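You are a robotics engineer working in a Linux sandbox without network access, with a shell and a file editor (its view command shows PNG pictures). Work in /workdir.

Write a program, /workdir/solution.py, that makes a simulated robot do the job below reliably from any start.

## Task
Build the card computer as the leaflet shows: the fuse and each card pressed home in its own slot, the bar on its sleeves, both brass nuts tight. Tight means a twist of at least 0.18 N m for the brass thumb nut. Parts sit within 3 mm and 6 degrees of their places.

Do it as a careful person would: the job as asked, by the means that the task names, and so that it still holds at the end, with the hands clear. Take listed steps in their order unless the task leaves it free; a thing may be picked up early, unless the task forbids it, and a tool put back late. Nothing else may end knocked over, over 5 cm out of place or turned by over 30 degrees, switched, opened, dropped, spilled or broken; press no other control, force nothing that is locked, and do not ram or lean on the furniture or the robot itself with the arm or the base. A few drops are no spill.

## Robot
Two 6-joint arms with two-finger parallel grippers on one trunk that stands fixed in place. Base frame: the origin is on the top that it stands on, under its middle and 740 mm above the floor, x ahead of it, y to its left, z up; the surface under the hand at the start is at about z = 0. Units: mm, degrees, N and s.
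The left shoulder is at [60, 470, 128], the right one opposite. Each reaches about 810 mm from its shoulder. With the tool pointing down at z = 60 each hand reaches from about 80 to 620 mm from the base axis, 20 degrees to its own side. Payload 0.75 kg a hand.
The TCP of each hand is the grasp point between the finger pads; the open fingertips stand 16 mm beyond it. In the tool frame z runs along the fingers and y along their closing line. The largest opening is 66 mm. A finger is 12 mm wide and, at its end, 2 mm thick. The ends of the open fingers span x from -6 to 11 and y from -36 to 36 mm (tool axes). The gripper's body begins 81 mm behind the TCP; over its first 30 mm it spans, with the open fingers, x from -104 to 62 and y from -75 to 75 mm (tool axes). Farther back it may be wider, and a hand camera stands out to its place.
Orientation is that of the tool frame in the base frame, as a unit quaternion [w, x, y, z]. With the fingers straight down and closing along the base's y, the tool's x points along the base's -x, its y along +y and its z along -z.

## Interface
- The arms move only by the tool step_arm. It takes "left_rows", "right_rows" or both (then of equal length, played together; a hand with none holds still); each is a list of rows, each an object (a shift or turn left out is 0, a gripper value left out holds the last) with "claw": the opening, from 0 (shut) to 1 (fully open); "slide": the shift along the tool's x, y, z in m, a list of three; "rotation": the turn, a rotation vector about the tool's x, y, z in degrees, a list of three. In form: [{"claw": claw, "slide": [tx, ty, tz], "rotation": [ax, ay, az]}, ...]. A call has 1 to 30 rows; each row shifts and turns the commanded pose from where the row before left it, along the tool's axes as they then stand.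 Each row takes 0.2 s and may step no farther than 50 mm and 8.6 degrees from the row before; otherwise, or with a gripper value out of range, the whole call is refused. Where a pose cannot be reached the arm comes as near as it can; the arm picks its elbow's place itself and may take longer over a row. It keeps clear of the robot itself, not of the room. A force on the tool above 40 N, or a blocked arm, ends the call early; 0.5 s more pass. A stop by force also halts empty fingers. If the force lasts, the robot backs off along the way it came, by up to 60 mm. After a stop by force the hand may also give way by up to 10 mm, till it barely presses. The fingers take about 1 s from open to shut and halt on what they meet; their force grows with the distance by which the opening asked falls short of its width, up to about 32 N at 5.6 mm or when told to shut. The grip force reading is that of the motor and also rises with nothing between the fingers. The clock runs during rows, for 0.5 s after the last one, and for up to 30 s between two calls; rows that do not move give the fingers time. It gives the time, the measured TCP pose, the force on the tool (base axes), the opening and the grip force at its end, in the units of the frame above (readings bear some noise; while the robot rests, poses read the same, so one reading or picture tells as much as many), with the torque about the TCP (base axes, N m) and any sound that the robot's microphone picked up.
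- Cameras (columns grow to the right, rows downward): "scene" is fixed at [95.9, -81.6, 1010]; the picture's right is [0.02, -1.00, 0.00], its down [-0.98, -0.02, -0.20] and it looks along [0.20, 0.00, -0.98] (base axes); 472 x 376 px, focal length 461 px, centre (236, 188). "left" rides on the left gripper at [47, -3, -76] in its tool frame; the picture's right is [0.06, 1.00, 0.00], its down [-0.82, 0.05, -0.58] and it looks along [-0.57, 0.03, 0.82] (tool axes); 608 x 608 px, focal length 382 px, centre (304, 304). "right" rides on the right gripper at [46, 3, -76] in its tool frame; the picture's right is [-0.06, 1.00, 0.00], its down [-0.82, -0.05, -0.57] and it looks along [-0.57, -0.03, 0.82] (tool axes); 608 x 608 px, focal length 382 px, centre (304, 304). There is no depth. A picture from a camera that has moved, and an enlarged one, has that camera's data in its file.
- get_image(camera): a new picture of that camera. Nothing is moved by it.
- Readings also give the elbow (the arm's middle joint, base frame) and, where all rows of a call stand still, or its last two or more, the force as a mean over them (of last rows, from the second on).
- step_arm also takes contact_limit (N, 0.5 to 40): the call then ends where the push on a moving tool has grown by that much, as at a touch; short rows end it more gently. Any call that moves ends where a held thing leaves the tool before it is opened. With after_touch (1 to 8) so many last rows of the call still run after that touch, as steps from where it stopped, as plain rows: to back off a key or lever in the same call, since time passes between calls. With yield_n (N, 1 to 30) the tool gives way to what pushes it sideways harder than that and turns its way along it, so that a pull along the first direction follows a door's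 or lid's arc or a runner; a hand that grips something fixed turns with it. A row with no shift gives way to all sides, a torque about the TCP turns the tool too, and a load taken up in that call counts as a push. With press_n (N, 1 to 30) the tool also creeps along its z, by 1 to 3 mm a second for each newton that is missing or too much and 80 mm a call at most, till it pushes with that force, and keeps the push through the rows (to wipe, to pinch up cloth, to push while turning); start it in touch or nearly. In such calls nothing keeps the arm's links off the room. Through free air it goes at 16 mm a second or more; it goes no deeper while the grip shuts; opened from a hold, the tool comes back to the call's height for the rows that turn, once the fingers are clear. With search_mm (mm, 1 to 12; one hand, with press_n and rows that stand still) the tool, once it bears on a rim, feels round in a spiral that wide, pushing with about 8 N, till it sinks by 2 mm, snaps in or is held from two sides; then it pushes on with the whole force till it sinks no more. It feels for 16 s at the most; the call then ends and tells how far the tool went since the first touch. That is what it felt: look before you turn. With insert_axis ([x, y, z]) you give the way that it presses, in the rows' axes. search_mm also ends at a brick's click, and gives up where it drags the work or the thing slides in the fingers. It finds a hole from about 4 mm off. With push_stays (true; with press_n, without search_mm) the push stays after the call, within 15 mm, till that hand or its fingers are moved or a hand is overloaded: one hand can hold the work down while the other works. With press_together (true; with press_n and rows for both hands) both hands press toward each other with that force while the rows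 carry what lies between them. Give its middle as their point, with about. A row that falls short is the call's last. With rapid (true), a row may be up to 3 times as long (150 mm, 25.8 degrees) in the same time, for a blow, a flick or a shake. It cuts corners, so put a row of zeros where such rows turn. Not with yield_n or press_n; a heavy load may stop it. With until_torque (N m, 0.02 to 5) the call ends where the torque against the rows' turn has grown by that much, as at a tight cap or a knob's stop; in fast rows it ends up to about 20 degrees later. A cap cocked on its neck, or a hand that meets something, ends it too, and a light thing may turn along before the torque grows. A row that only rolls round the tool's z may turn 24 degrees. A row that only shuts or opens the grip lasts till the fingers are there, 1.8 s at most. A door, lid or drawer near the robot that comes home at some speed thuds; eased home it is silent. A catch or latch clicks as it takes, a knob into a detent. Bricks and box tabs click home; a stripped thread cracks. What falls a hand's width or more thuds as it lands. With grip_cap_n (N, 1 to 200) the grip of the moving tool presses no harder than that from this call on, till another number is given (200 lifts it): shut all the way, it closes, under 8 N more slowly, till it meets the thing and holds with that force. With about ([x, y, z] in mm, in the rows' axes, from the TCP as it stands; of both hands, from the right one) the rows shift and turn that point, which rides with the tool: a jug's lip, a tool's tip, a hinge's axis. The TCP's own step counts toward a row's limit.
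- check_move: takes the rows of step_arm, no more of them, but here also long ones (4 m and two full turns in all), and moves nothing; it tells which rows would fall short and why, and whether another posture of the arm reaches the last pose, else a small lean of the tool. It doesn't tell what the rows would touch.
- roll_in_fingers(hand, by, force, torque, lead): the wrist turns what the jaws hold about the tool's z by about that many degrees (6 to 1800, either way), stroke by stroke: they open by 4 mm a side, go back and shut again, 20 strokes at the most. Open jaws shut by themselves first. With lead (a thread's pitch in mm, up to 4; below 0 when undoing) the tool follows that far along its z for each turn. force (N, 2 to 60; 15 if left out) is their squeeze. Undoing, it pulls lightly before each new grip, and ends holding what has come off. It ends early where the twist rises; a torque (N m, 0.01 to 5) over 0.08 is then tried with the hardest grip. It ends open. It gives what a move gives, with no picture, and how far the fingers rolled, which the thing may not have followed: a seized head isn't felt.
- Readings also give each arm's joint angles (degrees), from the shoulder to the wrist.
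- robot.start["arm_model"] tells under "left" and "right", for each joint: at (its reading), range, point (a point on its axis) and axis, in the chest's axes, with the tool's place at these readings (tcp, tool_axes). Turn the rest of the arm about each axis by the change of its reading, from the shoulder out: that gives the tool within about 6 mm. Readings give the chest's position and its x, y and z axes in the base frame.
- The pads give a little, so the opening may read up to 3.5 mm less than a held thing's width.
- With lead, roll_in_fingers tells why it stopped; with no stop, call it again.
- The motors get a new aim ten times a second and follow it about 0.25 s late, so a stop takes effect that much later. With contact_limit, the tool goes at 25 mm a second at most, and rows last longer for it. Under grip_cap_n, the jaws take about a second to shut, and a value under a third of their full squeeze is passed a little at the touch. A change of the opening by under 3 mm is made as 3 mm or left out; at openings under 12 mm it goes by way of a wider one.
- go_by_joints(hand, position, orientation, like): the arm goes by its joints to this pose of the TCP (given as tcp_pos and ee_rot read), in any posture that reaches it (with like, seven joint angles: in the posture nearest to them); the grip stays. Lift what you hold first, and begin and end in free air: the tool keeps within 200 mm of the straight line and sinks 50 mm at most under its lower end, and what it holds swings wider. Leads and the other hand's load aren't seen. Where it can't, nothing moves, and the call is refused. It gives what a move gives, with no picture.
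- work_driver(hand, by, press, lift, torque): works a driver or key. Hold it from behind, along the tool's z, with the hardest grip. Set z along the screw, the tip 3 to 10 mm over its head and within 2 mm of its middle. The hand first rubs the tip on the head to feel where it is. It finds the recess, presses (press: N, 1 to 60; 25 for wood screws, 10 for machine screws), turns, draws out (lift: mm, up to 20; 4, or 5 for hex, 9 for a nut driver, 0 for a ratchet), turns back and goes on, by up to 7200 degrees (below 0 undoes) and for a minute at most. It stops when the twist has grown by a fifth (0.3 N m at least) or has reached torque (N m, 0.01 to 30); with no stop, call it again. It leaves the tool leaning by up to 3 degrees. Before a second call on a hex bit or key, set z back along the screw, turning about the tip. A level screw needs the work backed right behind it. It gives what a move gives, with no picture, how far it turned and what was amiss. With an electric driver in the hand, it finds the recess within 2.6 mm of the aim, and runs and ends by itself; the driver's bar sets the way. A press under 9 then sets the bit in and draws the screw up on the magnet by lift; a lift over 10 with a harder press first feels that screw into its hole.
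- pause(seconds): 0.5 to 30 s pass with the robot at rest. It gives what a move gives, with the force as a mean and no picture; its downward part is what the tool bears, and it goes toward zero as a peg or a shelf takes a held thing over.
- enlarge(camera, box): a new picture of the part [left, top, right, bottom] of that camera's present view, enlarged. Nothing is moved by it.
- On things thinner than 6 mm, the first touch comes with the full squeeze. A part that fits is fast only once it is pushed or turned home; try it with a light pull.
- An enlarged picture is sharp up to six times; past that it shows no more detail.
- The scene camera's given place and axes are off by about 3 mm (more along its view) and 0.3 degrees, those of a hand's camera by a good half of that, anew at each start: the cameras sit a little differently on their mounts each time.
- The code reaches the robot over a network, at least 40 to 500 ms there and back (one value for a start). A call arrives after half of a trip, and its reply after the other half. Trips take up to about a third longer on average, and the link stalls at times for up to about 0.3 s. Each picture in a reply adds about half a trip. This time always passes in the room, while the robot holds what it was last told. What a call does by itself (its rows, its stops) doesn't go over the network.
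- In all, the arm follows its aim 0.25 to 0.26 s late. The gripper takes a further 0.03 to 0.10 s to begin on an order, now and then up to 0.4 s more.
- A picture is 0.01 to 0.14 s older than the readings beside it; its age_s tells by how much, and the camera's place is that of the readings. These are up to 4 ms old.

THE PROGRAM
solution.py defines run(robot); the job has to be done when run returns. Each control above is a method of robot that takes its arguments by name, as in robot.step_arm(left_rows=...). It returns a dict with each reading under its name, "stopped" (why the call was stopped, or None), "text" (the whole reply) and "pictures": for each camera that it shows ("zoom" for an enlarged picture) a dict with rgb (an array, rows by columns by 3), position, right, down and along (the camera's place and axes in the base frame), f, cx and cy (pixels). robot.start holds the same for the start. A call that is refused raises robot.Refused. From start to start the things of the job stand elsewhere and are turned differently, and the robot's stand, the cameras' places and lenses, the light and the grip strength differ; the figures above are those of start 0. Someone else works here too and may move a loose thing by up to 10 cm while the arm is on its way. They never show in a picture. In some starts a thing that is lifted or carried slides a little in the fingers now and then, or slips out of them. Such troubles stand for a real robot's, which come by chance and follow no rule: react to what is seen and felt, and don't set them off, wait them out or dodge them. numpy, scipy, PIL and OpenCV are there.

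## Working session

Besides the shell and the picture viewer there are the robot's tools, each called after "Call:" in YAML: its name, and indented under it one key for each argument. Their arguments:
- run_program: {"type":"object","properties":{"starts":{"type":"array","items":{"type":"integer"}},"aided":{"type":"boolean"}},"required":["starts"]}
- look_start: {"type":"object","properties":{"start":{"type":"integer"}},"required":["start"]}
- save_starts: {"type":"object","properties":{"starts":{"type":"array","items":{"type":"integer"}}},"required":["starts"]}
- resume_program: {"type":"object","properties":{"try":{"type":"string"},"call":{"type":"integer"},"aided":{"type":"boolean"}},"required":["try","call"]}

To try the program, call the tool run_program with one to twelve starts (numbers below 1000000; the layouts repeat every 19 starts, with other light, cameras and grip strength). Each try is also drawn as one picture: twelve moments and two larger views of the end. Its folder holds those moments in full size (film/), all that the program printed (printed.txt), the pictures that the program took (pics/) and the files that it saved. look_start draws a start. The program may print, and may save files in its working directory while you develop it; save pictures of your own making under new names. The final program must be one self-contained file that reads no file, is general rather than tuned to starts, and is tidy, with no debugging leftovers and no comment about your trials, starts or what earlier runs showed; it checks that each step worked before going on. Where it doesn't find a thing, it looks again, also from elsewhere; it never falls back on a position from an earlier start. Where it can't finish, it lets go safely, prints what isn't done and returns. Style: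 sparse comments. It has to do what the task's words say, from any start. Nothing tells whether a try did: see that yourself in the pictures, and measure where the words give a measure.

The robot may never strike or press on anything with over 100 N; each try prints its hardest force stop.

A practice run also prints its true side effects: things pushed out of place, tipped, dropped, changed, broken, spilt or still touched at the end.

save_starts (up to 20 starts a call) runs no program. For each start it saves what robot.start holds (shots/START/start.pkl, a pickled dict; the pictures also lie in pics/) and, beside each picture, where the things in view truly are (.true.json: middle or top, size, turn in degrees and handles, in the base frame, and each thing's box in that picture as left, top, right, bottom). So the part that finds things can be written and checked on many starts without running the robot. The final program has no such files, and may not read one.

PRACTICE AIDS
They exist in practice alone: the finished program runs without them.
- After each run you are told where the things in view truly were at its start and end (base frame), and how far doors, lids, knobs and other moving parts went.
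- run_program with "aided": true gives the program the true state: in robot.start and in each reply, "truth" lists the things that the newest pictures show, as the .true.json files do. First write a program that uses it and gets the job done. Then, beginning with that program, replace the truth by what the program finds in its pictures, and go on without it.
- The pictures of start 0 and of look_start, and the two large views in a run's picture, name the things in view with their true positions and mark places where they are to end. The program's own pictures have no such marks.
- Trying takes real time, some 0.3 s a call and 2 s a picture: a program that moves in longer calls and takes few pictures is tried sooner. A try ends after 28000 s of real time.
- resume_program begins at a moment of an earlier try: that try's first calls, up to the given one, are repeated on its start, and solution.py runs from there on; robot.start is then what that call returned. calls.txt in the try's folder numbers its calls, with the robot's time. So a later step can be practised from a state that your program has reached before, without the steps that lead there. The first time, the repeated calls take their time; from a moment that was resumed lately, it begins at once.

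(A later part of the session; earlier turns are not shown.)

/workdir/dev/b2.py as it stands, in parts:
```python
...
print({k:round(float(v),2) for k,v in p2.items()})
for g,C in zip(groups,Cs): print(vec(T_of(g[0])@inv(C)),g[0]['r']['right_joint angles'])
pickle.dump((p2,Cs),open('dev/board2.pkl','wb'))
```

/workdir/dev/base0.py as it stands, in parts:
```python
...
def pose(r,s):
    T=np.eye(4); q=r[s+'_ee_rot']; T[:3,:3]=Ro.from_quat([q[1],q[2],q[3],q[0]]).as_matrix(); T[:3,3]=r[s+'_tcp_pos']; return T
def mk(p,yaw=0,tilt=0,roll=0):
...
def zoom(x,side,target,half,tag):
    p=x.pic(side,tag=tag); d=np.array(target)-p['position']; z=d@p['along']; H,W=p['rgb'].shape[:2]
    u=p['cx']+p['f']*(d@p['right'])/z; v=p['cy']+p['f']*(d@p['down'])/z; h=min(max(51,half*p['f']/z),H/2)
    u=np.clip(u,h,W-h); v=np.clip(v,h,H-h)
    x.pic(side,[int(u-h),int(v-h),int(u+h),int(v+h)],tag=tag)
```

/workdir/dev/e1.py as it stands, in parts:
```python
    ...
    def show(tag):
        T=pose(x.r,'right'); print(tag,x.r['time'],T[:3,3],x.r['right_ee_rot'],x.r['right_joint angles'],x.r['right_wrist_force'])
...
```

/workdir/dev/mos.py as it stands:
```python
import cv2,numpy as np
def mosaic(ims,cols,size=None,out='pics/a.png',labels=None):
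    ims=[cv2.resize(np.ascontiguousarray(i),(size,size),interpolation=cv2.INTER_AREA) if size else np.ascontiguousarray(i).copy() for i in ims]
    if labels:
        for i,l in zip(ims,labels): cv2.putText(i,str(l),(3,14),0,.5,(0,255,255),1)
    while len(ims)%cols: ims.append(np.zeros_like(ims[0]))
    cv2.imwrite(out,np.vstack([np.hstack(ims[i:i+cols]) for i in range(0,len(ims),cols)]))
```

View /workdir/pics/a.png

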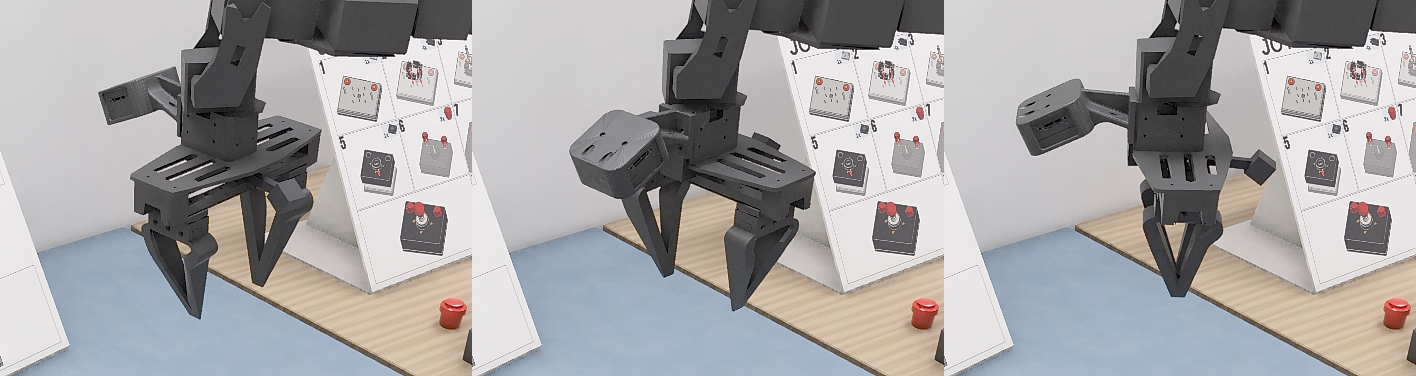

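```bash
cd /workdir; mkdir -p src; cat > src/a_geom.py <<'EOF'
"""Builds the card computer: cards, fuse, sleeves, bar and nuts, in the leaflet's order.

All poses are 4x4 matrices in the frame of the computer's base plate (mm, degrees): x runs from the
processor slot to the serial slot and z = 0 is the bench. The hand cameras are located by fitting
edge models to their pictures, and the same fits keep correcting the arms' readings.
"""
import itertools

import cv2
import numpy as np
from numpy.linalg import inv, norm
from scipy.spatial import ConvexHull
from scipy.spatial.transform import Rotation

UP = np.array([0.0, 0.0, 1.0])


class Trouble(Exception):
    pass


# ---------------------------------------------------------------- poses

def frame(x=0.0, y=0.0, z=0.0, rx=0.0, ry=0.0, rz=0.0):
    T = np.eye(4)
    T[:3, :3] = cv2.Rodrigues(np.radians([rx, ry, rz]))[0]
    T[:3, 3] = x, y, z
    return T


def turn_of(R):
    return Rotation.from_matrix(R[:3, :3]).as_rotvec(degrees=True)


def gap(A, B):
    """Shift and turn that take pose A to pose B."""
    return np.r_[B[:3, 3] - A[:3, 3], turn_of(B[:3, :3] @ A[:3, :3].T)]


def moved(T, change):
    out = frame(0, 0, 0, *np.r_[change, 0, 0, 0][3:6]) @ T
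    out[:3, 3] = T[:3, 3] + change[:3]
    return out


def raised(T, dz):
    return moved(T, [0, 0, dz])


def apply(T, points):
    return np.asarray(points, float) @ T[:3, :3].T + T[:3, 3]


def heading(T):
    return np.degrees(np.arctan2(T[1, 0], T[0, 0]))


def lean(T):
    return np.degrees(np.arccos(np.clip(T[2, 2], -1, 1)))


def unit(v):
    return v / (norm(v, axis=-1, keepdims=True) + 1e-12)


def hand_pose(point, yaw, tilt=0.0):
    """Fingers down, camera facing yaw; a tilt swings the fingers forward about their closing line."""
    return frame(*point, rz=yaw) @ frame(ry=180) @ frame(ry=-tilt)


# ---------------------------------------------------------------- solid models

class Piece:
    """A convex solid of one colour. Edges of a plain piece are not looked for."""

    def __init__(self, points, colour, plain=False):
        self.points = np.array(points, float)
        self.colour = colour
        hull = ConvexHull(self.points)
        faces = hull.equations
        self.planes = np.unique(faces.round(4) + 0.0, axis=0)
        self.edges = []
        for i, around in enumerate([] if plain else hull.neighbors):
            for k, j in enumerate(around):
                if j > i and faces[i, :3] @ faces[j, :3] < 0.9999:
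                    ends = self.points[np.delete(hull.simplices[i], k)]
                    self.edges.append(np.vstack([ends, faces[i, :3], faces[j, :3]]))


def box(xs, ys, zs, colour, plain=False):
    return Piece(list(itertools.product(xs, ys, zs)), colour, plain)


def cylinder(x, y, radius, zs, colour, plain=False, sides=24):
    a = np.linspace(0, 2 * np.pi, sides, endpoint=False)
    r = radius * 2 / (1 + np.cos(np.pi / sides))
    return Piece([(x + r * np.cos(t), y + r * np.sin(t), z) for t in a for z in zs], colour, plain)


class Shape:
    def __init__(self, pieces):
        self.pieces = pieces
        self.points = np.vstack([p.points for p in pieces])
        self.planes = np.vstack([p.planes for p in pieces]).astype(np.float32)
        counts = [len(p.planes) for p in pieces]
        self.first = np.cumsum([0] + counts[:-1])
        self.owner = np.repeat(np.arange(len(pieces)), counts)
        self.colours = np.array([p.colour for p in pieces], float)
        self.edges = np.array([e for p in pieces for e in p.edges]).reshape(-1, 4, 3)

    def cast(self, pose, origin, rays):
        """Distance to the solid along each ray, and the shaded colour there."""
        back = inv(pose)
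        slope = (rays @ back[:3, :3].T).astype(np.float32) @ self.planes[:, :3].T
        slope[np.abs(slope) < 1e-7] = 1e-7
        t = -(self.planes @ np.r_[apply(back, origin), 1]).astype(np.float32) / slope
        entering = np.where(slope < 0, t, -np.inf)
        enter = np.maximum.reduceat(entering, self.first, axis=1)
        leave = np.minimum.reduceat(np.where(slope > 0, t, np.inf), self.first, axis=1)
        enter[(enter > leave) | (enter < 0)] = np.inf
        piece = enter.argmin(1)
        face = np.where(self.owner == piece[:, None], entering, -np.inf).argmax(1)
        shade = 0.62 + 0.38 * (self.planes[face, :3] @ pose[2, :3])
        return enter.min(1), self.colours[piece] * shade[:, None]

EOF
cat > src/c_vision.py <<'EOF'

# ---------------------------------------------------------------- fitting models to pictures

class View:
    """A picture, the camera's pose, and the solids that hide part of it."""

    def __init__(self, picture, pose, blinds=()):
        self.rgb = np.ascontiguousarray(picture["rgb"])
        self.tones = cv2.GaussianBlur(16 * np.sqrt(self.rgb.astype(np.float32)), (0, 0), 0.9)
        self.f = picture["f"]
        self.centre = np.array([picture["cx"], picture["cy"]]) - 0.5
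        self.size = np.array(self.rgb.shape[1::-1])
        self.pose = pose
        self.blinds = list(blinds)

    def project(self, points):
        local = apply(inv(self.pose), points)
        depth = np.maximum(local[..., 2], 1e-3)
        return local[..., :2] / depth[..., None] * self.f + self.centre, depth

    def rays(self, pixels):
        flat = (pixels - self.centre) / self.f
        return unit(np.c_[flat, np.ones(len(flat))]) @ self.pose[:3, :3].T

    def shows(self, points, margin=4):
        pixels, depth = self.project(points)
        inside = (depth > 15) & (pixels > margin).all(1) & (pixels < self.size - margin).all(1)
        for shape, place in self.blinds:
            sight = apply(inv(self.pose), points[inside])
            hit = shape.cast(place, np.zeros(3), unit(sight))[0]
            inside[inside] = hit > norm(sight, axis=1)
        return inside

    def render(self, scene, pixels):
        rays = self.rays(pixels)
        distance = np.full(len(rays), np.inf)
        colour = np.tile(np.array(BENCH, float), (len(rays), 1))
        for shape, pose in scene:
            d, c = shape.cast(pose, self.pose[:3, 3], rays)
            nearer = d < distance
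            distance[nearer], colour[nearer] = d[nearer], c[nearer]
        return distance, colour

    def sample(self, image, pixels):
        pixels = pixels.astype(np.float32)
        return cv2.remap(image, pixels[..., 0], pixels[..., 1], cv2.INTER_LINEAR, borderMode=cv2.BORDER_REPLICATE)


def expected_edges(view, shape, pose, scene):
    """Points on the model's visible edges, with the colour step that each should show."""
    eye = view.pose[:3, 3]
    a, b = apply(pose, shape.edges[:, 0]), apply(pose, shape.edges[:, 1])
    normals = shape.edges[:, 2:] @ pose[:3, :3].T
    facing = (normals * (eye - a)[:, None]).sum(2) > 0
    crease = (normals[:, 0] * normals[:, 1]).sum(1) < 0.8
    usable = np.where(crease, facing.any(1), facing[:, 0] != facing[:, 1])
    span = norm(np.cross(b - a, unit(eye - a)), axis=1) * view.f / norm(eye - (a + b) / 2, axis=1)
    count = np.where(usable, np.minimum(np.round(span / 6 + 0.25), 40), 0).astype(int)
    edge = np.repeat(np.arange(len(a)), count)
    rank = np.arange(len(edge)) - np.repeat(np.cumsum(count) - count, count)
    along = 0.05 + 0.9 * (rank + 0.5) / count[edge]
    points = a[edge] + (b - a)[edge] * along[:, None]
    keep = view.shows(points)
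    edge, along, points = edge[keep], along[keep], points[keep]
    pixels = view.project(points)[0]
    tangent = unit(view.project(points + 0.1 * unit(b - a)[edge])[0] - pixels)
    across = tangent[:, ::-1] * [-1, 1]
    distance, colour = view.render([(shape, pose)] + scene, np.vstack([pixels + 1.2 * across, pixels - 1.2 * across]))
    distance, tones = distance.reshape(2, -1), 16 * np.sqrt(colour).reshape(2, -1, 3)
    own = norm(points - eye, axis=1)
    step = tones[0] - tones[1]
    keep = (distance.min(0) > own - 2.5 - 0.015 * own) & (norm(step, axis=1) > 24)
    return edge[keep], along[keep], points[keep], across[keep], unit(step[keep])


def edge_candidates(view, points, across, step, reach):
    """Offsets (px) and strengths of the best matching steps across each expected edge."""
    pixels, depth = view.project(points)
    limit = np.maximum(reach * view.f / depth, 2.5)
    half = min(int(limit.max()) + 3, 120)
    offsets = np.arange(-half, half + 1.0)
    line = pixels[:, None] + across[:, None] * offsets[:, None]
    side = across[:, None, ::-1] * [1.5, -1.5]
    profile = sum(view.sample(view.tones, line + k * side) for k in (-1, 0, 1)) / 3
    change = (profile[:, 2:] - profile[:, :-2]) / 2
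    response = (change * step[:, None]).sum(2)
    left, mid, right = response[:, :-2], response[:, 1:-1], response[:, 2:]
    likeness = mid / (norm(change[:, 1:-1], axis=2) + 1e-6)
    peak = (mid >= left) & (mid > right) & (mid > 2.5) & (np.abs(offsets[2:-2]) < limit[:, None])
    strength = np.where(peak, likeness ** 2 * mid / (np.abs(mid) + 10), 0)
    exact = offsets[2:-2] + np.where(peak, 0.5 * (left - right) / np.minimum(left - 2 * mid + right, -1e-6), 0)
    best = np.argsort(-strength, axis=1)[:, :5]
    return np.take_along_axis(exact, best, 1), np.take_along_axis(strength, best, 1)


class Fit:
    def __init__(self, pose, score=0.0, count=0, information=None):
        self.pose, self.score, self.count, self.information = pose, score, count, information


def fit_model(shape, guess, views, scene, spread, pivot=None, reach=6.0):
    """Moves the model from the guess until its edges lie on those in the pictures.

    spread is the guess's standard deviation along and about the axes of the pivot. The score is the
    share of the expected edges that were found.
    """
    pivot = guess if pivot is None else pivot
    prior = np.diag(1 / np.square(np.array(spread, float)))
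    x = np.zeros(6)

    def posed(state):
        return pivot @ frame(*state) @ inv(pivot) @ guess

    stages = [reach] + [r for r in (7.0, 3.0, 1.5) if r < 0.8 * reach] + [1.2]
    for stage, radius in enumerate(stages):
        pose, rows = posed(x), []
        for view in views:
            edge, _, points, across, step = expected_edges(view, shape, pose, scene)
            if len(edge) < 3:
                continue
            pixels, depth = view.project(points)
            shifted = [view.project(apply(posed(x + d) @ inv(pose), points))[0] for d in 0.01 * np.eye(6)]
            slope = np.stack([((s - pixels) * across).sum(1) / 0.01 for s in shifted], 1)
            found, strength = edge_candidates(view, points, across, step, radius)
            scale = depth / view.f
            weight = 1 / ((0.6 * scale) ** 2 + 0.15 ** 2 * np.bincount(edge)[edge])
            rows.append((slope * scale[:, None], found * scale[:, None], strength, scale, weight))
        if sum(len(r[0]) for r in rows) < 12:
            return Fit(guess)
        J, found, strength, scale, weight = (np.concatenate(c) for c in zip(*rows))

        def support(dx, blur):
            miss = found - (J @ dx)[:, None]
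            return strength * np.exp(-0.5 * (miss / np.maximum(blur, 0.8 * scale)[:, None]) ** 2)

        dx = np.zeros(6)
        if stage == 0:
            sideways = pivot[:3, :3].T @ views[0].pose[:3, :2]
            grid = np.linspace(-0.8 * radius, 0.8 * radius, 13)
            trials = [np.r_[sideways @ g, 0, 0, 0] for g in itertools.product(grid, grid)]
            dx = max(trials, key=lambda d: support(d, radius / 9).max(1) @ np.sqrt(weight) * np.exp(-0.5 * (d @ d) / radius ** 2))
        for blur in np.geomspace(radius / 4, radius / 8, 6):
            share = support(dx, blur)
            share /= share.sum(1, keepdims=True) + 0.08
            w = share.sum(1) * weight
            information = J.T @ (J * w[:, None])
            dx = np.linalg.solve(information + prior, J.T @ ((share * found).sum(1) * weight) - prior @ x)
        x = x + dx
    near = np.abs(found - (J @ dx)[:, None]) < np.maximum(0.45, 1.3 * scale)[:, None]
    return Fit(posed(x), (near & (strength > 0.15)).any(1).mean(), len(J), information)

EOF
cat > src/b_parts.py <<'EOF'

# ---------------------------------------------------------------- the parts

BENCH, STEEL, GREEN, DARK, CREAM = (85, 112, 138), (180, 182, 184), (35, 100, 55), (42, 41, 41), (205, 203, 190)
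PINK, BRASS, FUSE_GREEN = (165, 90, 105), (205, 155, 35), (40, 150, 50)
CARD_COLOURS = {"processor": (190, 50, 50), "memory": (45, 85, 160), "program": (180, 140, 30),
                "video": (205, 203, 190), "sound": (100, 60, 155), "serial": (220, 115, 40)}
SLOT_X = {name: 32.0 * (i - 2.5) for i, name in enumerate(CARD_COLOURS)}
ROD_X, ROD_TOP, BOARD_TOP, GUIDE_TOP = 112.0, 109.5, 9.5, 52.0
SOCKET = np.array([-113.0, -42.0, 25.5])


def board_pieces():
    pieces = [box((-131.6, 131.6), (-71.6, 71.6), (0, 3), STEEL), box((-126, 126), (-60.1, 60.1), (7.9, BOARD_TOP), GREEN),
              box(SOCKET[0] + np.array([-5.2, 5.2]), SOCKET[1] + np.array([-16.7, 16.7]), (BOARD_TOP, SOCKET[2]), DARK)]
    for name, x in SLOT_X.items():
        pieces += [box((x - 4.85, x + 4.85), (-31.5, 42.2), (BOARD_TOP, 20.6), DARK),
                   box((x - 13.3, x - 4.85), (-23.8, 33.9), (BOARD_TOP, 20), CARD_COLOURS[name])]
    slots = list(SLOT_X.values())
    for s in (-1, 1):
        pieces.append(box((-92, 92), (51.5 * s, 55.1 * s), (BOARD_TOP, GUIDE_TOP), CREAM))
        pieces += [box((x - 1.1, x + 1.1), (46.7 * s, 51.5 * s), (BOARD_TOP, GUIDE_TOP - 5), (70, 70, 65), True) for x in slots]
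        for a, b in zip([-93.1] + slots, slots + [93.1]):
            top = [(a + (3.1 if a > -90 else 1.1), GUIDE_TOP), (b - (3.1 if b < 90 else 1.1), GUIDE_TOP)]
            outline = top + [(x, z) for x in (a + 1.1, b - 1.1) for z in (BOARD_TOP, GUIDE_TOP - 4)]
            pieces.append(Piece([(x, y * s, z) for x, z in outline for y in (46.5, 51.5)], CREAM))
        pieces.append(cylinder(ROD_X * s, 0, 3, (BOARD_TOP, ROD_TOP), (130, 135, 130), True, 8))
    return pieces


def finger_blind(width):
    """A generous outline of both fingers, in the tool frame."""
    tip = [(x, y, 19) for x in (-4, 12) for y in (-1.5, 5)]
    blade = tip + [(x, y, z) for x, z in ((24, -25), (-36, -50)) for y in (-1.5, 26)]
    knuckle = [(x, y, z) for x, z in ((22, -24), (31, -33), (36, -48), (20, -66), (-36, -66), (-36, -50)) for y in (1, 30)]
    return Shape([Piece(np.array(p) * [1, s, 1] + [0, s * width / 2, 0], DARK, True) for p in (blade, knuckle) for s in (-1, 1)])

EOF
cat > dev/lib.py <<'EOF'
import glob,pickle,sys,time
for f in sorted(glob.glob('/workdir/src/*.py')): exec(compile(open(f).read(),f,'exec'))
from mos import mosaic
np.set_printoptions(precision=2,suppress=True,linewidth=170)
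def cam_of(p):
    T=np.eye(4); T[:3,:3]=Rotation.from_matrix(np.array([p['right'],p['down'],p['along']]).T).as_matrix(); T[:3,3]=p['position']; return T
def tool_of(r,s):
    T=np.eye(4); q=r[s+'_ee_rot']; T[:3,:3]=Rotation.from_quat([q[1],q[2],q[3],q[0]]).as_matrix(); T[:3,3]=r[s+'_tcp_pos']; return T
def vec(T): return gap(np.eye(4),T)
def logview(p,W=np.eye(4)):
    C=cam_of(p); s=p['cam']
    return View(p,W@C,[(finger_blind(p['r'][s+'_gripper_width']),inv(C)@tool_of(p['r'],s))])
def overlay(view,items,scene=(),gamma=.8,blind=False):
    im=np.ascontiguousarray((255*(view.rgb[:,:,::-1]/255)**gamma).astype(np.uint8))
    if blind:
        g=np.mgrid[0:608:6,0:608:6].reshape(2,-1).T.astype(float); ok=view.shows(view.pose[:3,3]+view.rays(g)*300,-1)
        for u,v in g[~ok].astype(int): im[v,u]=(0,0,255)
    for k,(sh,T) in enumerate(items):
        e,_,P,ac,st=expected_edges(view,sh,T,[i for j,i in enumerate(items) if j!=k]+list(scene))
        if not len(e): continue
        fo,s=edge_candidates(view,P,ac,st,1.2); px,d=view.project(P); good=((abs(fo)<np.maximum(.45*view.f/d,1.3)[:,None])&(s>.15)).any(1)
        for q,a,g in zip(px,ac,good):
            t=a[::-1]*[1,-1]*1.2; cv2.line(im,tuple(np.round((q-t)*16).astype(int)),tuple(np.round((q+t)*16).astype(int)),(0,255,255) if g else (255,0,255),1,cv2.LINE_AA,4)
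    return im
EOF
cat > dev/t1.py <<'EOF'
from lib import *
L=pickle.load(open('runs/006_start1/log.pkl','rb'))['log']
mosaic([overlay(logview(L[i]),[],blind=True,gamma=.6) for i in (0,4,8)],3,500)
board=Shape(board_pieces())
for st in (15,7,4):
    D=pickle.load(open(f'runs/007_start{st}/log.pkl','rb')); L=D['log']; W=frame(-L[0]['board'][0],-L[0]['board'][1],0); out=[]
    last={}
    for p in L:
        if p['tag']!='cal': continue
        v=logview(p,W); t=time.time()
        g=last.get(p['cam'],np.eye(4))
        f=fit_model(board,g,[v],[],[15,15,10,3,3,3],reach=20)
        f=fit_model(board,f.pose,[v],[],[15,15,10,3,3,3],reach=6)
        if f.score>.6: last[p['cam']]=f.pose
        out.append((p['cam'],p['r'],cam_of(p),W,f.pose,f.score,f.information))
        if st==15: print(p['cam'][0],vec(f.pose),round(f.score,2),f.count,round(time.time()-t,2))
    print(st,np.array([o[5] for o in out]))
    pickle.dump((out,D['arm_model']),open(f'dev/cal{st}.pkl','wb'))
EOF
OMP_NUM_THREADS=1 python3 dev/t1.py
```

```text
r [-1.52  7.88 -0.83  1.66 -0.48 -4.05] 0.83 792 0.2
r [ 2.34  9.59  3.69  2.19  0.68 -5.08] 0.84 1050 0.25
r [13.25 11.15  9.24  2.26  1.18 -5.03] 0.78 791 0.18
r [ 9.84 14.23  7.89  2.57  0.37 -4.44] 0.82 807 0.18
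r [ 6.23 15.14  7.35  2.79  0.63 -4.4 ] 0.84 801 0.18
r [-1.84  8.22  0.04  2.15  0.01 -4.6 ] 0.84 896 0.2
r [-11.21   5.74  -5.8    3.18   2.5   -3.43] 0.81 884 0.2
r [-4.68 12.22  0.14  2.79  0.84 -4.25] 0.84 814 0.18
r [-4.95 13.89 -0.78  2.82  0.08 -3.69] 0.83 770 0.17
r [-14.28  10.86  12.4    2.22   0.83  -5.35] 0.6 581 0.16
r [-3.79  4.98 -0.08  1.61  0.42 -4.76] 0.83 908 0.21
r [ 9.31 15.65  8.34  2.59  0.61 -4.85] 0.82 837 0.19
r [-6.26  5.19 -1.    2.65  1.22 -4.67] 0.83 977 0.23
r [-9.29  5.02 -5.03  3.08  1.41 -4.05] 0.84 876 0.21
r [ 3.53 14.17  0.66  2.18 -0.48 -4.13] 0.87 890 0.19
r [-0.96 14.47  2.15  2.69  0.47 -4.27] 0.84 927 0.2
r [ 4.7  19.19  4.96  2.47  0.37 -4.68] 0.89 853 0.19
r [-7.39  4.03 -3.31  2.65  1.07 -4.28] 0.81 879 0.2
r [-12.36   5.41  10.6    1.8    1.27  -5.34] 0.58 669 0.17
r [-1.41 13.81  4.39  3.28  1.24 -3.99] 0.85 898 0.2
r [10.19 11.48  7.5   2.27  0.95 -5.3 ] 0.8 826 0.19
r [ 8.06 13.68  9.12  2.99  0.97 -4.7 ] 0.8 830 0.19
r [ 0.35 10.54  2.9   2.44  0.66 -4.87] 0.85 1086 0.23
r [-2.71  4.54  0.13  1.05  0.   -4.76] 0.86 1088 0.24
r [-7.97  7.96 -2.94  2.42  0.96 -4.05] 0.83 766 0.18
r [-11.12   0.77  -8.55   2.93   2.36  -3.71] 0.82 833 0.19
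l [ 1.25  3.46 -5.17  0.43 -1.3  -1.05] 0.81 752 0.2
l [ 2.81  3.4  -4.18  0.49 -1.17 -1.13] 0.89 911 0.2
l [ 2.77  3.21 -3.24  0.55 -1.29 -1.13] 0.88 940 0.23
l [ 2.65  3.59 -4.55  0.52 -1.11 -0.99] 0.84 900 0.22
l [ 2.93  2.51 -2.94  0.44 -1.18 -1.02] 0.86 932 0.22
l [ 3.21  2.28 -2.37  0.6  -1.28 -1.13] 0.81 859 0.2
l [-1.38 -2.7   1.09  0.45 -1.27 -1.45] 0.76 691 0.18
l [ 3.82  1.68 -1.82  0.38 -1.26 -1.02] 0.85 869 0.21
l [-1.47  4.59 -7.33  0.74 -1.34 -1.33] 0.74 525 0.15
l [ 2.62  2.05 -2.09  0.46 -1.17 -1.21] 0.81 863 0.2
l [ 1.25  4.14 -4.99  0.53 -1.29 -1.07] 0.81 775 0.19
l [ 4.04  4.04 -5.16  0.49 -1.19 -0.68] 0.85 898 0.23
l [ 0.96 -1.6   1.32  0.38 -1.29 -1.24] 0.8 768 0.19
l [ 4.1  -0.54 -0.08  0.25 -1.05 -0.81] 0.88 958 0.19
l [ 1.43  4.01 -5.24  0.6  -1.27 -1.26] 0.81 756 0.19
l [ 4.05  1.09 -1.28  0.2  -1.13 -0.83] 0.93 872 0.2
l [ 3.02  2.79 -2.55  0.51 -1.23 -1.15] 0.82 865 0.2
l [ 3.39  3.45 -3.4   0.51 -1.2  -0.94] 0.86 976 0.24
15 [0.83 0.84 0.78 0.82 0.84 0.84 0.81 0.84 0.83 0.6  0.83 0.82 0.83 0.84 0.87 0.84 0.89 0.81 0.58 0.85 0.8  0.8  0.85 0.86 0.83 0.82 0.81 0.89 0.88 0.84 0.86 0.81 0.76
 0.85 0.74 0.81 0.81 0.85 0.8  0.88 0.81 0.93 0.82 0.86]
7 [0.84 0.86 0.8  0.82 0.84 0.87 0.88 0.84 0.87 0.79 0.85 0.81 0.83 0.87 0.88 0.82 0.9  0.79 0.26 0.87 0.85 0.83 0.85 0.8  0.86 0.87 0.76 0.83 0.85 0.72 0.83 0.82 0.82
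 0.79 0.85 0.77 0.7  0.7  0.85 0.76 0.88 0.83 0.82 0.79]
4 [0.84 0.82 0.77 0.84 0.83 0.87 0.87 0.81 0.82 0.85 0.76 0.81 0.82 0.79 0.8  0.87 0.83 0.93 0.78 0.56 0.88 0.84 0.81 0.82 0.79 0.86 0.81 0.77 0.82 0.88 0.87 0.87 0.87
 0.81 0.86 0.66 0.83 0.81 0.82 0.81 0.85 0.85 0.79 0.85]
```

View /workdir/pics/a.png

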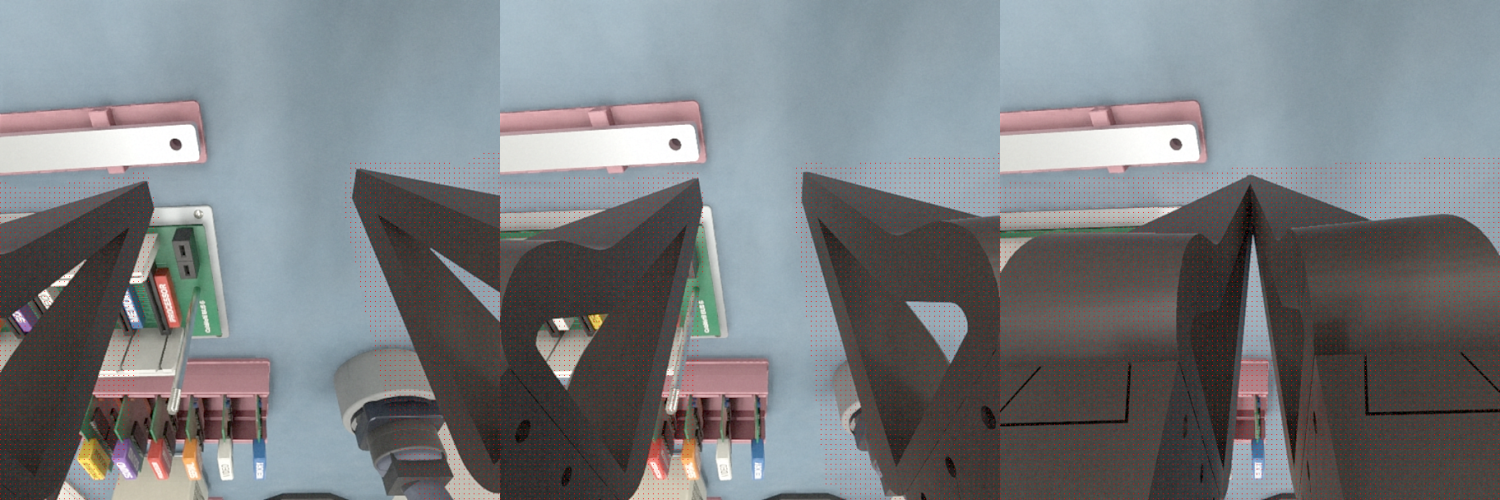

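```bash
cd /workdir; cat > dev/t2.py <<'EOF'
from lib import *
def chain(m,q):
    T=np.eye(4); out=[]
    for p,a,q0,qi in zip(m['point'],m['axis'],m['at'],q):
        p=np.array(p)+[0,0,128.]; a=np.array(a)
        if norm(a)<.5: continue
        out.append((apply(T,p),T[:3,:3]@a)); R=frame(0,0,0,*(unit(a)*(qi-q0))); R[:3,3]=p-R[:3,:3]@p; T=T@R
    E=np.eye(4); E[:3,:3]=np.array(m['tool_axes']).T; E[:3,3]=np.array(m['tcp'])+[0,0,128.]
    return T@E,out
for st in (15,7,4):
  out,M=pickle.load(open(f'dev/cal{st}.pkl','rb'))
  for side in ('right','left'):
    F=[];Y=[];fk=[];prev=None
    for cam,r,C,W,B,sc,info in out:
        if cam!=side: continue
        q=np.array(r[side+'_joint angles']); dq=np.zeros(6) if prev is None else np.sign(np.delete(q-prev,2)); prev=q
        if sc<.7: continue
        T=tool_of(r,side); Tk,ax=chain(M[side],q); fk.append(gap(Tk,T))
        Ttrue=inv(W)@inv(B)@W@T; y=gap(T,Ttrue); p=T[:3,3]
        J=np.array([np.r_[np.radians(np.cross(a,p-o)),a] for o,a in ax]).T
        ms=[(ax[1][0]+ax[2][0])/2,(ax[2][0]+ax[4][0])/2,ax[4][0]*.6+.4*p]; w=[.8,.8,.9]; 
        tau=np.array([sum(wi*np.cross(c-o,[0,0,-1])@a for k,(c,wi) in enumerate(zip(ms,w)) if j<=(1,3,5)[k]) for j,(o,a) in enumerate(ax)])/1000
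        R=T[:3,:3]; mount=np.zeros((6,6)); mount[:3,:3]=R; mount[3:,3:]=R
        base=np.eye(6); base[:3,3:]=np.radians(np.cross(np.eye(3),p-ax[0][0]).T)
        qq=np.radians(np.delete(q,2))
        F.append(dict(off=J,mount=mount,base=base,sag=J*tau,sgn=J*np.sign(tau.round(3)),dirn=J*dq,gain=J*(qq-np.radians([60,10,80,0,80,0])),sin=np.hstack([J*np.sin(qq),J*np.cos(qq)]))); Y.append(y)
    Y=np.array(Y); print(st,side,len(Y),'fk',np.mean(fk,0),np.std(fk,0),'err',Y.mean(0),Y.std(0))
    sd=dict(off=[2]*6,mount=[2,2,2,.2,.2,.2],base=[3,3,3,.3,.3,.3],sag=[0,3,3,5,5,5],sgn=[0,0,0,.5,.5,.5],dirn=[.3]*6,gain=[1]*6,sin=[1]*12)
    nz=np.tile([.3,.3,.3,.08,.08,.08],len(Y))
    for keys in (['off','mount'],['off','mount','base'],['off','mount','base','sag'],['off','mount','base','sag','dirn'],['off','mount','base','sag','gain'],['off','mount','base','sag','sgn'],['off','mount','base','sag','dirn','sgn','gain']):
        A=np.vstack([np.hstack([f[k] for k in keys]) for f in F])*np.concatenate([sd[k] for k in keys])/nz[:,None]; b=Y.ravel()/nz
        x=np.linalg.solve(A.T@A+np.eye(A.shape[1]),A.T@b); res=[]
        for i in range(len(Y)):
            m=np.ones(len(b),bool); m[6*i:6*i+6]=0; xi=np.linalg.solve(A[m].T@A[m]+np.eye(A.shape[1]),A[m].T@b[m]); res.append(((b-A@xi)*nz)[~m])
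        print('   ',' '.join(keys[2:]).ljust(26),np.std(res,0))
    x=x*np.concatenate([sd[k] for k in keys]); print('    ',{k:x[6*i:6*i+6] for i,k in enumerate(keys)}.__repr__().replace('array','').replace(' ',''))
EOF
OMP_NUM_THREADS=1 python3 dev/t2.py
```

```text
15 right 24 fk [ 0.05  0.02  0.03  0.02 -0.02 -0.02] [0.22 0.23 0.25 0.06 0.07 0.08] err [ 2.91 -4.66  0.15 -2.49 -0.75  4.42] [1.87 0.94 1.34 0.51 0.71 0.47]
                               [0.5  1.28 0.32 0.21 0.07 0.06]
    base                       [0.37 0.93 0.28 0.18 0.1  0.06]
    base sag                   [0.43 0.91 0.28 0.18 0.08 0.06]
    base sag dirn              [0.45 0.93 0.31 0.19 0.08 0.06]
    base sag gain              [0.44 0.9  0.32 0.19 0.08 0.07]
    base sag sgn               [0.44 0.91 0.28 0.18 0.08 0.06]
    base sag dirn sgn gain     [0.45 0.92 0.35 0.19 0.08 0.08]
     {'off':([0.63,1.06,-0.54,-1.64,1.29,-3.94]),'mount':([0.51,0.44,-0.21,-0.02,0.05,-0.04]),'base':([5.06,-0.76,2.12,-0.15,0.11,0.01]),'sag':([0.,-1.68,1.64,0.09,3.66,0.02]),'dirn':([-0.01,0.01,0.,-0.01,-0.,-0.01]),'sgn':([0.,0.,0.,0.01,0.01,0.]),'gain':([-0.06,1.16,-0.04,-0.01,0.23,0.08])}
15 left 18 fk [ 0.02  0.05 -0.05  0.02 -0.02 -0.02] [0.28 0.2  0.31 0.04 0.04 0.07] err [-0.72 -1.15  2.3  -0.47  1.22  1.08] [0.39 0.64 0.83 0.12 0.08 0.19]
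                               [0.45 0.3  0.37 0.06 0.07 0.07]
    base                       [0.35 0.29 0.27 0.06 0.06 0.07]
    base sag                   [0.35 0.29 0.24 0.06 0.06 0.06]
    base sag dirn              [0.37 0.3  0.24 0.07 0.06 0.06]
    base sag gain              [0.35 0.34 0.25 0.06 0.06 0.07]
    base sag sgn               [0.34 0.28 0.24 0.06 0.06 0.06]
    base sag dirn sgn gain     [0.34 0.35 0.26 0.06 0.07 0.08]
     {'off':([-0.31,-0.12,-0.61,1.01,0.19,0.84]),'mount':([0.3,0.41,-1.22,0.01,0.01,-0.01]),'base':([-0.68,-1.62,1.14,0.12,0.09,0.01]),'sag':([0.,0.03,1.44,-0.23,-4.04,0.03]),'dirn':([0.,-0.,0.,0.,0.01,0.01]),'sgn':([0.,0.,0.,-0.04,0.01,0.]),'gain':([-0.19,-0.04,-0.01,0.05,-0.03,-0.07])}
7 right 25 fk [-0.06 -0.01  0.11  0.02 -0.02 -0.03] [0.22 0.2  0.25 0.05 0.05 0.06] err [ 3.93 -2.32 -0.29 -1.91 -1.65 -0.03] [1.63 1.17 1.57 0.61 0.75 0.37]
                               [0.37 0.72 0.38 0.15 0.1  0.05]
    base                       [0.29 0.67 0.25 0.14 0.07 0.04]
    base sag                   [0.28 0.63 0.25 0.13 0.07 0.04]
    base sag dirn              [0.29 0.62 0.27 0.12 0.08 0.04]
    base sag gain              [0.28 0.62 0.26 0.12 0.07 0.05]
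    base sag sgn               [0.29 0.63 0.25 0.13 0.07 0.04]
    base sag dirn sgn gain     [0.31 0.62 0.29 0.11 0.07 0.06]
     {'off':([0.73,-0.36,-0.76,-2.49,-0.57,0.77]),'mount':([-0.69,-1.42,-0.67,0.12,-0.17,0.]),'base':([-0.14,-0.44,2.02,-0.37,0.18,0.02]),'sag':([0.,0.43,2.42,0.23,2.19,0.02]),'dirn':([-0.04,0.03,0.02,-0.02,0.01,0.]),'sgn':([0.,0.,0.,0.02,0.01,0.]),'gain':([-0.07,-0.01,0.16,0.15,0.45,0.03])}
7 left 18 fk [ 0.   -0.04 -0.1  -0.02  0.01  0.01] [0.26 0.16 0.41 0.06 0.05 0.06] err [-2.58 -8.15 -5.38  0.89 -0.72  0.15] [1.19 0.59 0.93 0.3  0.2  0.21]
                               [0.57 0.29 0.61 0.11 0.08 0.08]
    base                       [0.41 0.32 0.41 0.1  0.06 0.08]
    base sag                   [0.39 0.34 0.39 0.1  0.06 0.08]
    base sag dirn              [0.36 0.32 0.39 0.11 0.07 0.08]
    base sag gain              [0.42 0.35 0.43 0.09 0.06 0.08]
    base sag sgn               [0.37 0.33 0.39 0.1  0.07 0.08]
    base sag dirn sgn gain     [0.39 0.35 0.42 0.09 0.08 0.09]
     {'off':([0.5,-0.01,-0.65,-1.1,-0.21,0.76]),'mount':([-1.76,-0.41,3.57,0.07,-0.02,-0.01]),'base':([-1.89,-1.22,3.1,0.58,-0.15,-0.01]),'sag':([0.,0.68,0.7,-2.23,-3.02,0.04]),'dirn':([0.03,-0.02,-0.04,0.03,-0.,0.04]),'sgn':([0.,0.,0.,-0.01,-0.01,0.]),'gain':([-0.31,-0.48,-0.07,0.06,-0.16,0.04])}
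4 right 25 fk [ 0.03  0.03 -0.04  0.01 -0.01 -0.01] [0.24 0.2  0.26 0.06 0.07 0.06] err [-3.97  0.1   2.72  1.79  0.12 -2.41] [1.9  1.62 0.5  0.63 0.55 0.31]
                               [0.63 0.82 1.61 0.19 0.13 0.07]
    base                       [0.42 0.72 0.28 0.16 0.09 0.03]
    base sag                   [0.4  0.68 0.25 0.15 0.09 0.03]
    base sag dirn              [0.41 0.68 0.27 0.15 0.09 0.03]
    base sag gain              [0.39 0.68 0.28 0.14 0.08 0.05]
    base sag sgn               [0.41 0.67 0.25 0.15 0.09 0.03]
    base sag dirn sgn gain     [0.4  0.68 0.3  0.15 0.08 0.05]
     {'off':([-0.08,-0.56,-0.37,0.43,-1.8,2.4]),'mount':([1.88,0.28,-2.17,-0.19,-0.06,0.02]),'base':([-5.26,-2.13,1.74,-0.06,0.54,-0.]),'sag':([0.,0.13,1.9,0.33,1.96,0.]),'dirn':([-0.01,0.,-0.01,-0.02,-0.01,-0.02]),'sgn':([0.,0.,0.,0.01,0.02,0.]),'gain':([-0.19,0.22,0.11,0.12,0.42,0.03])}
4 left 17 fk [ 0.13  0.08  0.16  0.01 -0.02 -0.02] [0.33 0.17 0.32 0.06 0.06 0.06] err [-0.61 -6.04 -1.04 -0.28 -0.03 -0.27] [0.57 0.45 0.66 0.08 0.08 0.1 ]
                               [0.6  0.25 0.42 0.05 0.1  0.07]
    base                       [0.33 0.23 0.22 0.06 0.07 0.06]
    base sag                   [0.34 0.23 0.23 0.05 0.07 0.06]
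    base sag dirn              [0.37 0.25 0.22 0.05 0.07 0.06]
    base sag gain              [0.32 0.23 0.2  0.05 0.07 0.07]
    base sag sgn               [0.34 0.23 0.23 0.05 0.07 0.06]
    base sag dirn sgn gain     [0.34 0.26 0.22 0.05 0.08 0.07]
     {'off':([0.07,0.39,-0.42,0.47,0.02,-0.27]),'mount':([0.66,0.94,-0.61,-0.1,-0.23,-0.]),'base':([-0.33,-3.08,0.67,0.19,-0.29,-0.]),'sag':([0.,0.43,-0.57,-0.88,-1.97,0.01]),'dirn':([0.,-0.,-0.01,-0.,-0.01,0.02]),'sgn':([0.,0.,0.,-0.03,0.,0.]),'gain':([-0.27,-0.38,-0.12,-0.08,-0.18,-0.05])}
```

```bash
cd /workdir; cat >> dev/t2.py <<'EOF'
    if side=='right' and st in (15,7):
        keys=['off','mount','base','sag']; A=np.vstack([np.hstack([f[k] for k in keys]) for f in F])*np.concatenate([sd[k] for k in keys])/nz[:,None]
        x=np.linalg.solve(A.T@A+np.eye(A.shape[1]),A.T@b); res=((b-A@x)*nz).reshape(-1,6)
        qs=[o[1]['right_joint angles'] for o in out if o[0]==side and o[5]>=.7]
        for i in np.argsort([q[4] for q in qs]): print('#',res[i],np.linalg.solve(F[i]['off'],res[i]),qs[i],np.sign((F[i]['dirn']*F[i]['off']).sum(0)).astype(int))
EOF
OMP_NUM_THREADS=1 python3 dev/t2.py | grep '#' | head -26
```

```text
# [-0.32 -0.17  0.04 -0.07 -0.12 -0.11] [ 0.18  0.04 -0.02 -0.17  0.18  0.26] [89.4, -21.2, 0.0, 119.0, -28.9, 69.9, 69.4] [ 1 -1  1 -1 -1  1]
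# [-0.74  0.27  0.29 -0.09 -0.06 -0.1 ] [ 0.2   0.13 -0.17 -0.08  0.25  0.23] [93.6, -14.8, 0.0, 114.5, -25.8, 72.3, 75.7] [ 1 -1  1 -1 -1  1]
# [-0.08  0.02  0.33  0.07 -0.03 -0.05] [ 0.02 -0.04 -0.01 -0.02  0.    0.08] [79.1, 1.5, 0.0, 98.0, -20.4, 74.9, 76.5] [ 1  1  1 -1  1  1]
# [ 0.14 -0.42  0.19  0.09 -0.01 -0.01] [-0.04 -0.13  0.12  0.01 -0.09 -0.02] [76.5, 0.0, 0.0, 94.3, -12.9, 83.3, 77.3] [ 1 -1  1 -1 -1  1]
# [ 0.32 -1.29 -0.08  0.25  0.01  0.01] [-0.2  -0.34  0.44  0.14 -0.36 -0.15] [63.5, 2.3, 0.0, 88.5, -10.9, 80.8, 54.8] [-1  1 -1  1  1 -1]
# [ 0.01 -0.07 -0.12 -0.05  0.01  0.  ] [-0.    0.02 -0.   -0.01  0.03 -0.01] [61.2, -19.8, 0.0, 105.4, -10.1, 77.8, 31.4] [ 1  1 -1 -1  1  1]
# [-0.57 -0.86  0.16  0.18  0.04  0.01] [-0.   -0.3   0.35  0.09 -0.2   0.04] [74.0, 3.9, 0.0, 76.1, -8.8, 96.2, 57.6] [ 1 -1  1 -1 -1  1]
# [ 0.27  0.15 -0.49  0.09 -0.05  0.03] [-0.03 -0.01  0.12 -0.01 -0.22 -0.03] [66.8, 1.2, 0.0, 97.9, -6.3, 72.1, 33.7] [ 1  1  1 -1 -1  1]
# [ 0.04  0.15 -0.1  -0.03 -0.01 -0.04] [ 0.02  0.04 -0.04 -0.03  0.02  0.06] [54.1, 7.1, 0.0, 75.7, -2.8, 92.1, 23.1] [ 1 -1  1 -1 -1  1]
# [-0.55  0.09  0.09 -0.07 -0.03 -0.02] [ 0.08 -0.04  0.05 -0.06  0.03  0.1 ] [49.7, 27.1, 0.0, 51.3, -2.6, 110.8, -17.1] [-1  1 -1  1  1 -1]
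# [ 0.12  0.07 -0.18  0.06  0.02 -0.02] [-0.03 -0.    0.04  0.05 -0.08 -0.01] [58.3, 18.1, 0.0, 75.3, -2.2, 92.9, -20.2] [ 1  1 -1 -1  1 -1]
# [ 0.68  2.38  0.36 -0.5   0.17 -0.16] [ 0.13  1.89 -3.36 -0.14  1.99  0.19] [59.1, 29.3, 0.0, 34.1, -1.0, 116.1, 65.2] [-1  1 -1  1  1  1]
# [-0.36 -0.6   0.02  0.08  0.03 -0.06] [-0.03 -0.3   0.52  0.07 -0.27  0.04] [59.4, 34.7, 0.0, 42.0, 0.9, 119.0, 3.6] [0 0 0 0 0 0]
# [-0.05 -0.25 -0.39  0.02  0.02 -0.04] [-0.04 -0.05  0.12  0.03 -0.08  0.  ] [42.7, -12.2, 0.0, 96.7, 2.8, 83.6, -13.9] [ 1  1  1 -1 -1  1]
# [ 0.21  0.05 -0.33  0.01  0.03  0.02] [-0.03  0.05  0.01  0.03 -0.04 -0.06] [51.0, 4.1, 0.0, 92.2, 3.1, 77.7, -34.6] [ 1  1 -1 -1  1 -1]
# [-0.18 -0.54  0.18  0.04 -0.07  0.1 ] [-0.04 -0.15  0.19  0.   -0.1  -0.15] [39.0, 12.4, 0.0, 72.9, 5.1, 89.0, -49.5] [-1  1 -1  1 -1 -1]
# [ 0.31 -0.24  0.04  0.1   0.02  0.02] [-0.08 -0.05  0.07  0.06 -0.08 -0.12] [57.2, 13.9, 0.0, 75.7, 6.7, 94.6, 59.3] [ 1  1 -1 -1  1  1]
# [ 0.07  0.25 -0.5   0.09 -0.    0.05] [-0.02  0.02  0.08  0.08 -0.16 -0.1 ] [46.9, 4.2, 0.0, 95.2, 7.0, 74.8, -42.8] [-1 -1  1  1 -1 -1]
# [ 0.11  0.4   0.08 -0.09  0.1   0.02] [ 0.06  0.15 -0.17 -0.01  0.15  0.05] [36.8, -14.0, 0.0, 92.7, 7.0, 93.8, -46.5] [ 1  1 -1 -1  1  1]
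# [-0.26  0.39 -0.29 -0.13 -0.04  0.02] [ 0.18  0.03  0.   -0.18 -0.02  0.17] [36.6, -16.6, 0.0, 107.1, 9.3, 73.1, -27.6] [ 1 -1  1 -1  1  1]
# [ 0.24 -0.28  0.12  0.15  0.03  0.01] [-0.09 -0.1   0.13  0.09 -0.12 -0.13] [53.2, 25.7, 0.0, 65.0, 11.1, 101.8, 43.1] [ 1  1 -1  1  1  1]
# [ 0.39  0.13 -0.05 -0.03  0.05  0.07] [-0.03  0.12 -0.13  0.02  0.09 -0.08] [31.7, -5.8, 0.0, 95.7, 12.0, 79.2, -44.4] [-1 -1  1  1 -1 -1]
# [ 0.34  0.32  0.23 -0.04 -0.07  0.06] [ 0.05  0.06 -0.12 -0.08  0.02  0.02] [29.4, -2.7, 0.0, 105.7, 19.6, 67.1, -65.1] [-1  1  1  1 -1 -1]
# [-0.08  0.03  0.42 -0.03 -0.06  0.06] [ 0.04 -0.03 -0.06 -0.05  0.04  0.  ] [18.7, -15.1, 0.0, 108.9, 26.4, 76.9, -73.0] [-1 -1  1  1  1 -1]
# [-0.3  -0.02  0.34  0.    0.   -0.05] [ 0.06 -0.02 -0.05  0.    0.1   0.08] [75.1, -15.5, 0.0, 117.0, -20.1, 72.5, 73.2] [ 1 -1  1 -1  1  1]
# [-0.25 -0.38 -0.22  0.1  -0.    0.01] [ 0.01 -0.14  0.17  0.02 -0.12  0.02] [71.8, -17.4, 0.0, 112.5, -12.8, 81.3, 73.1] [ 1 -1  1 -1 -1  1]
```

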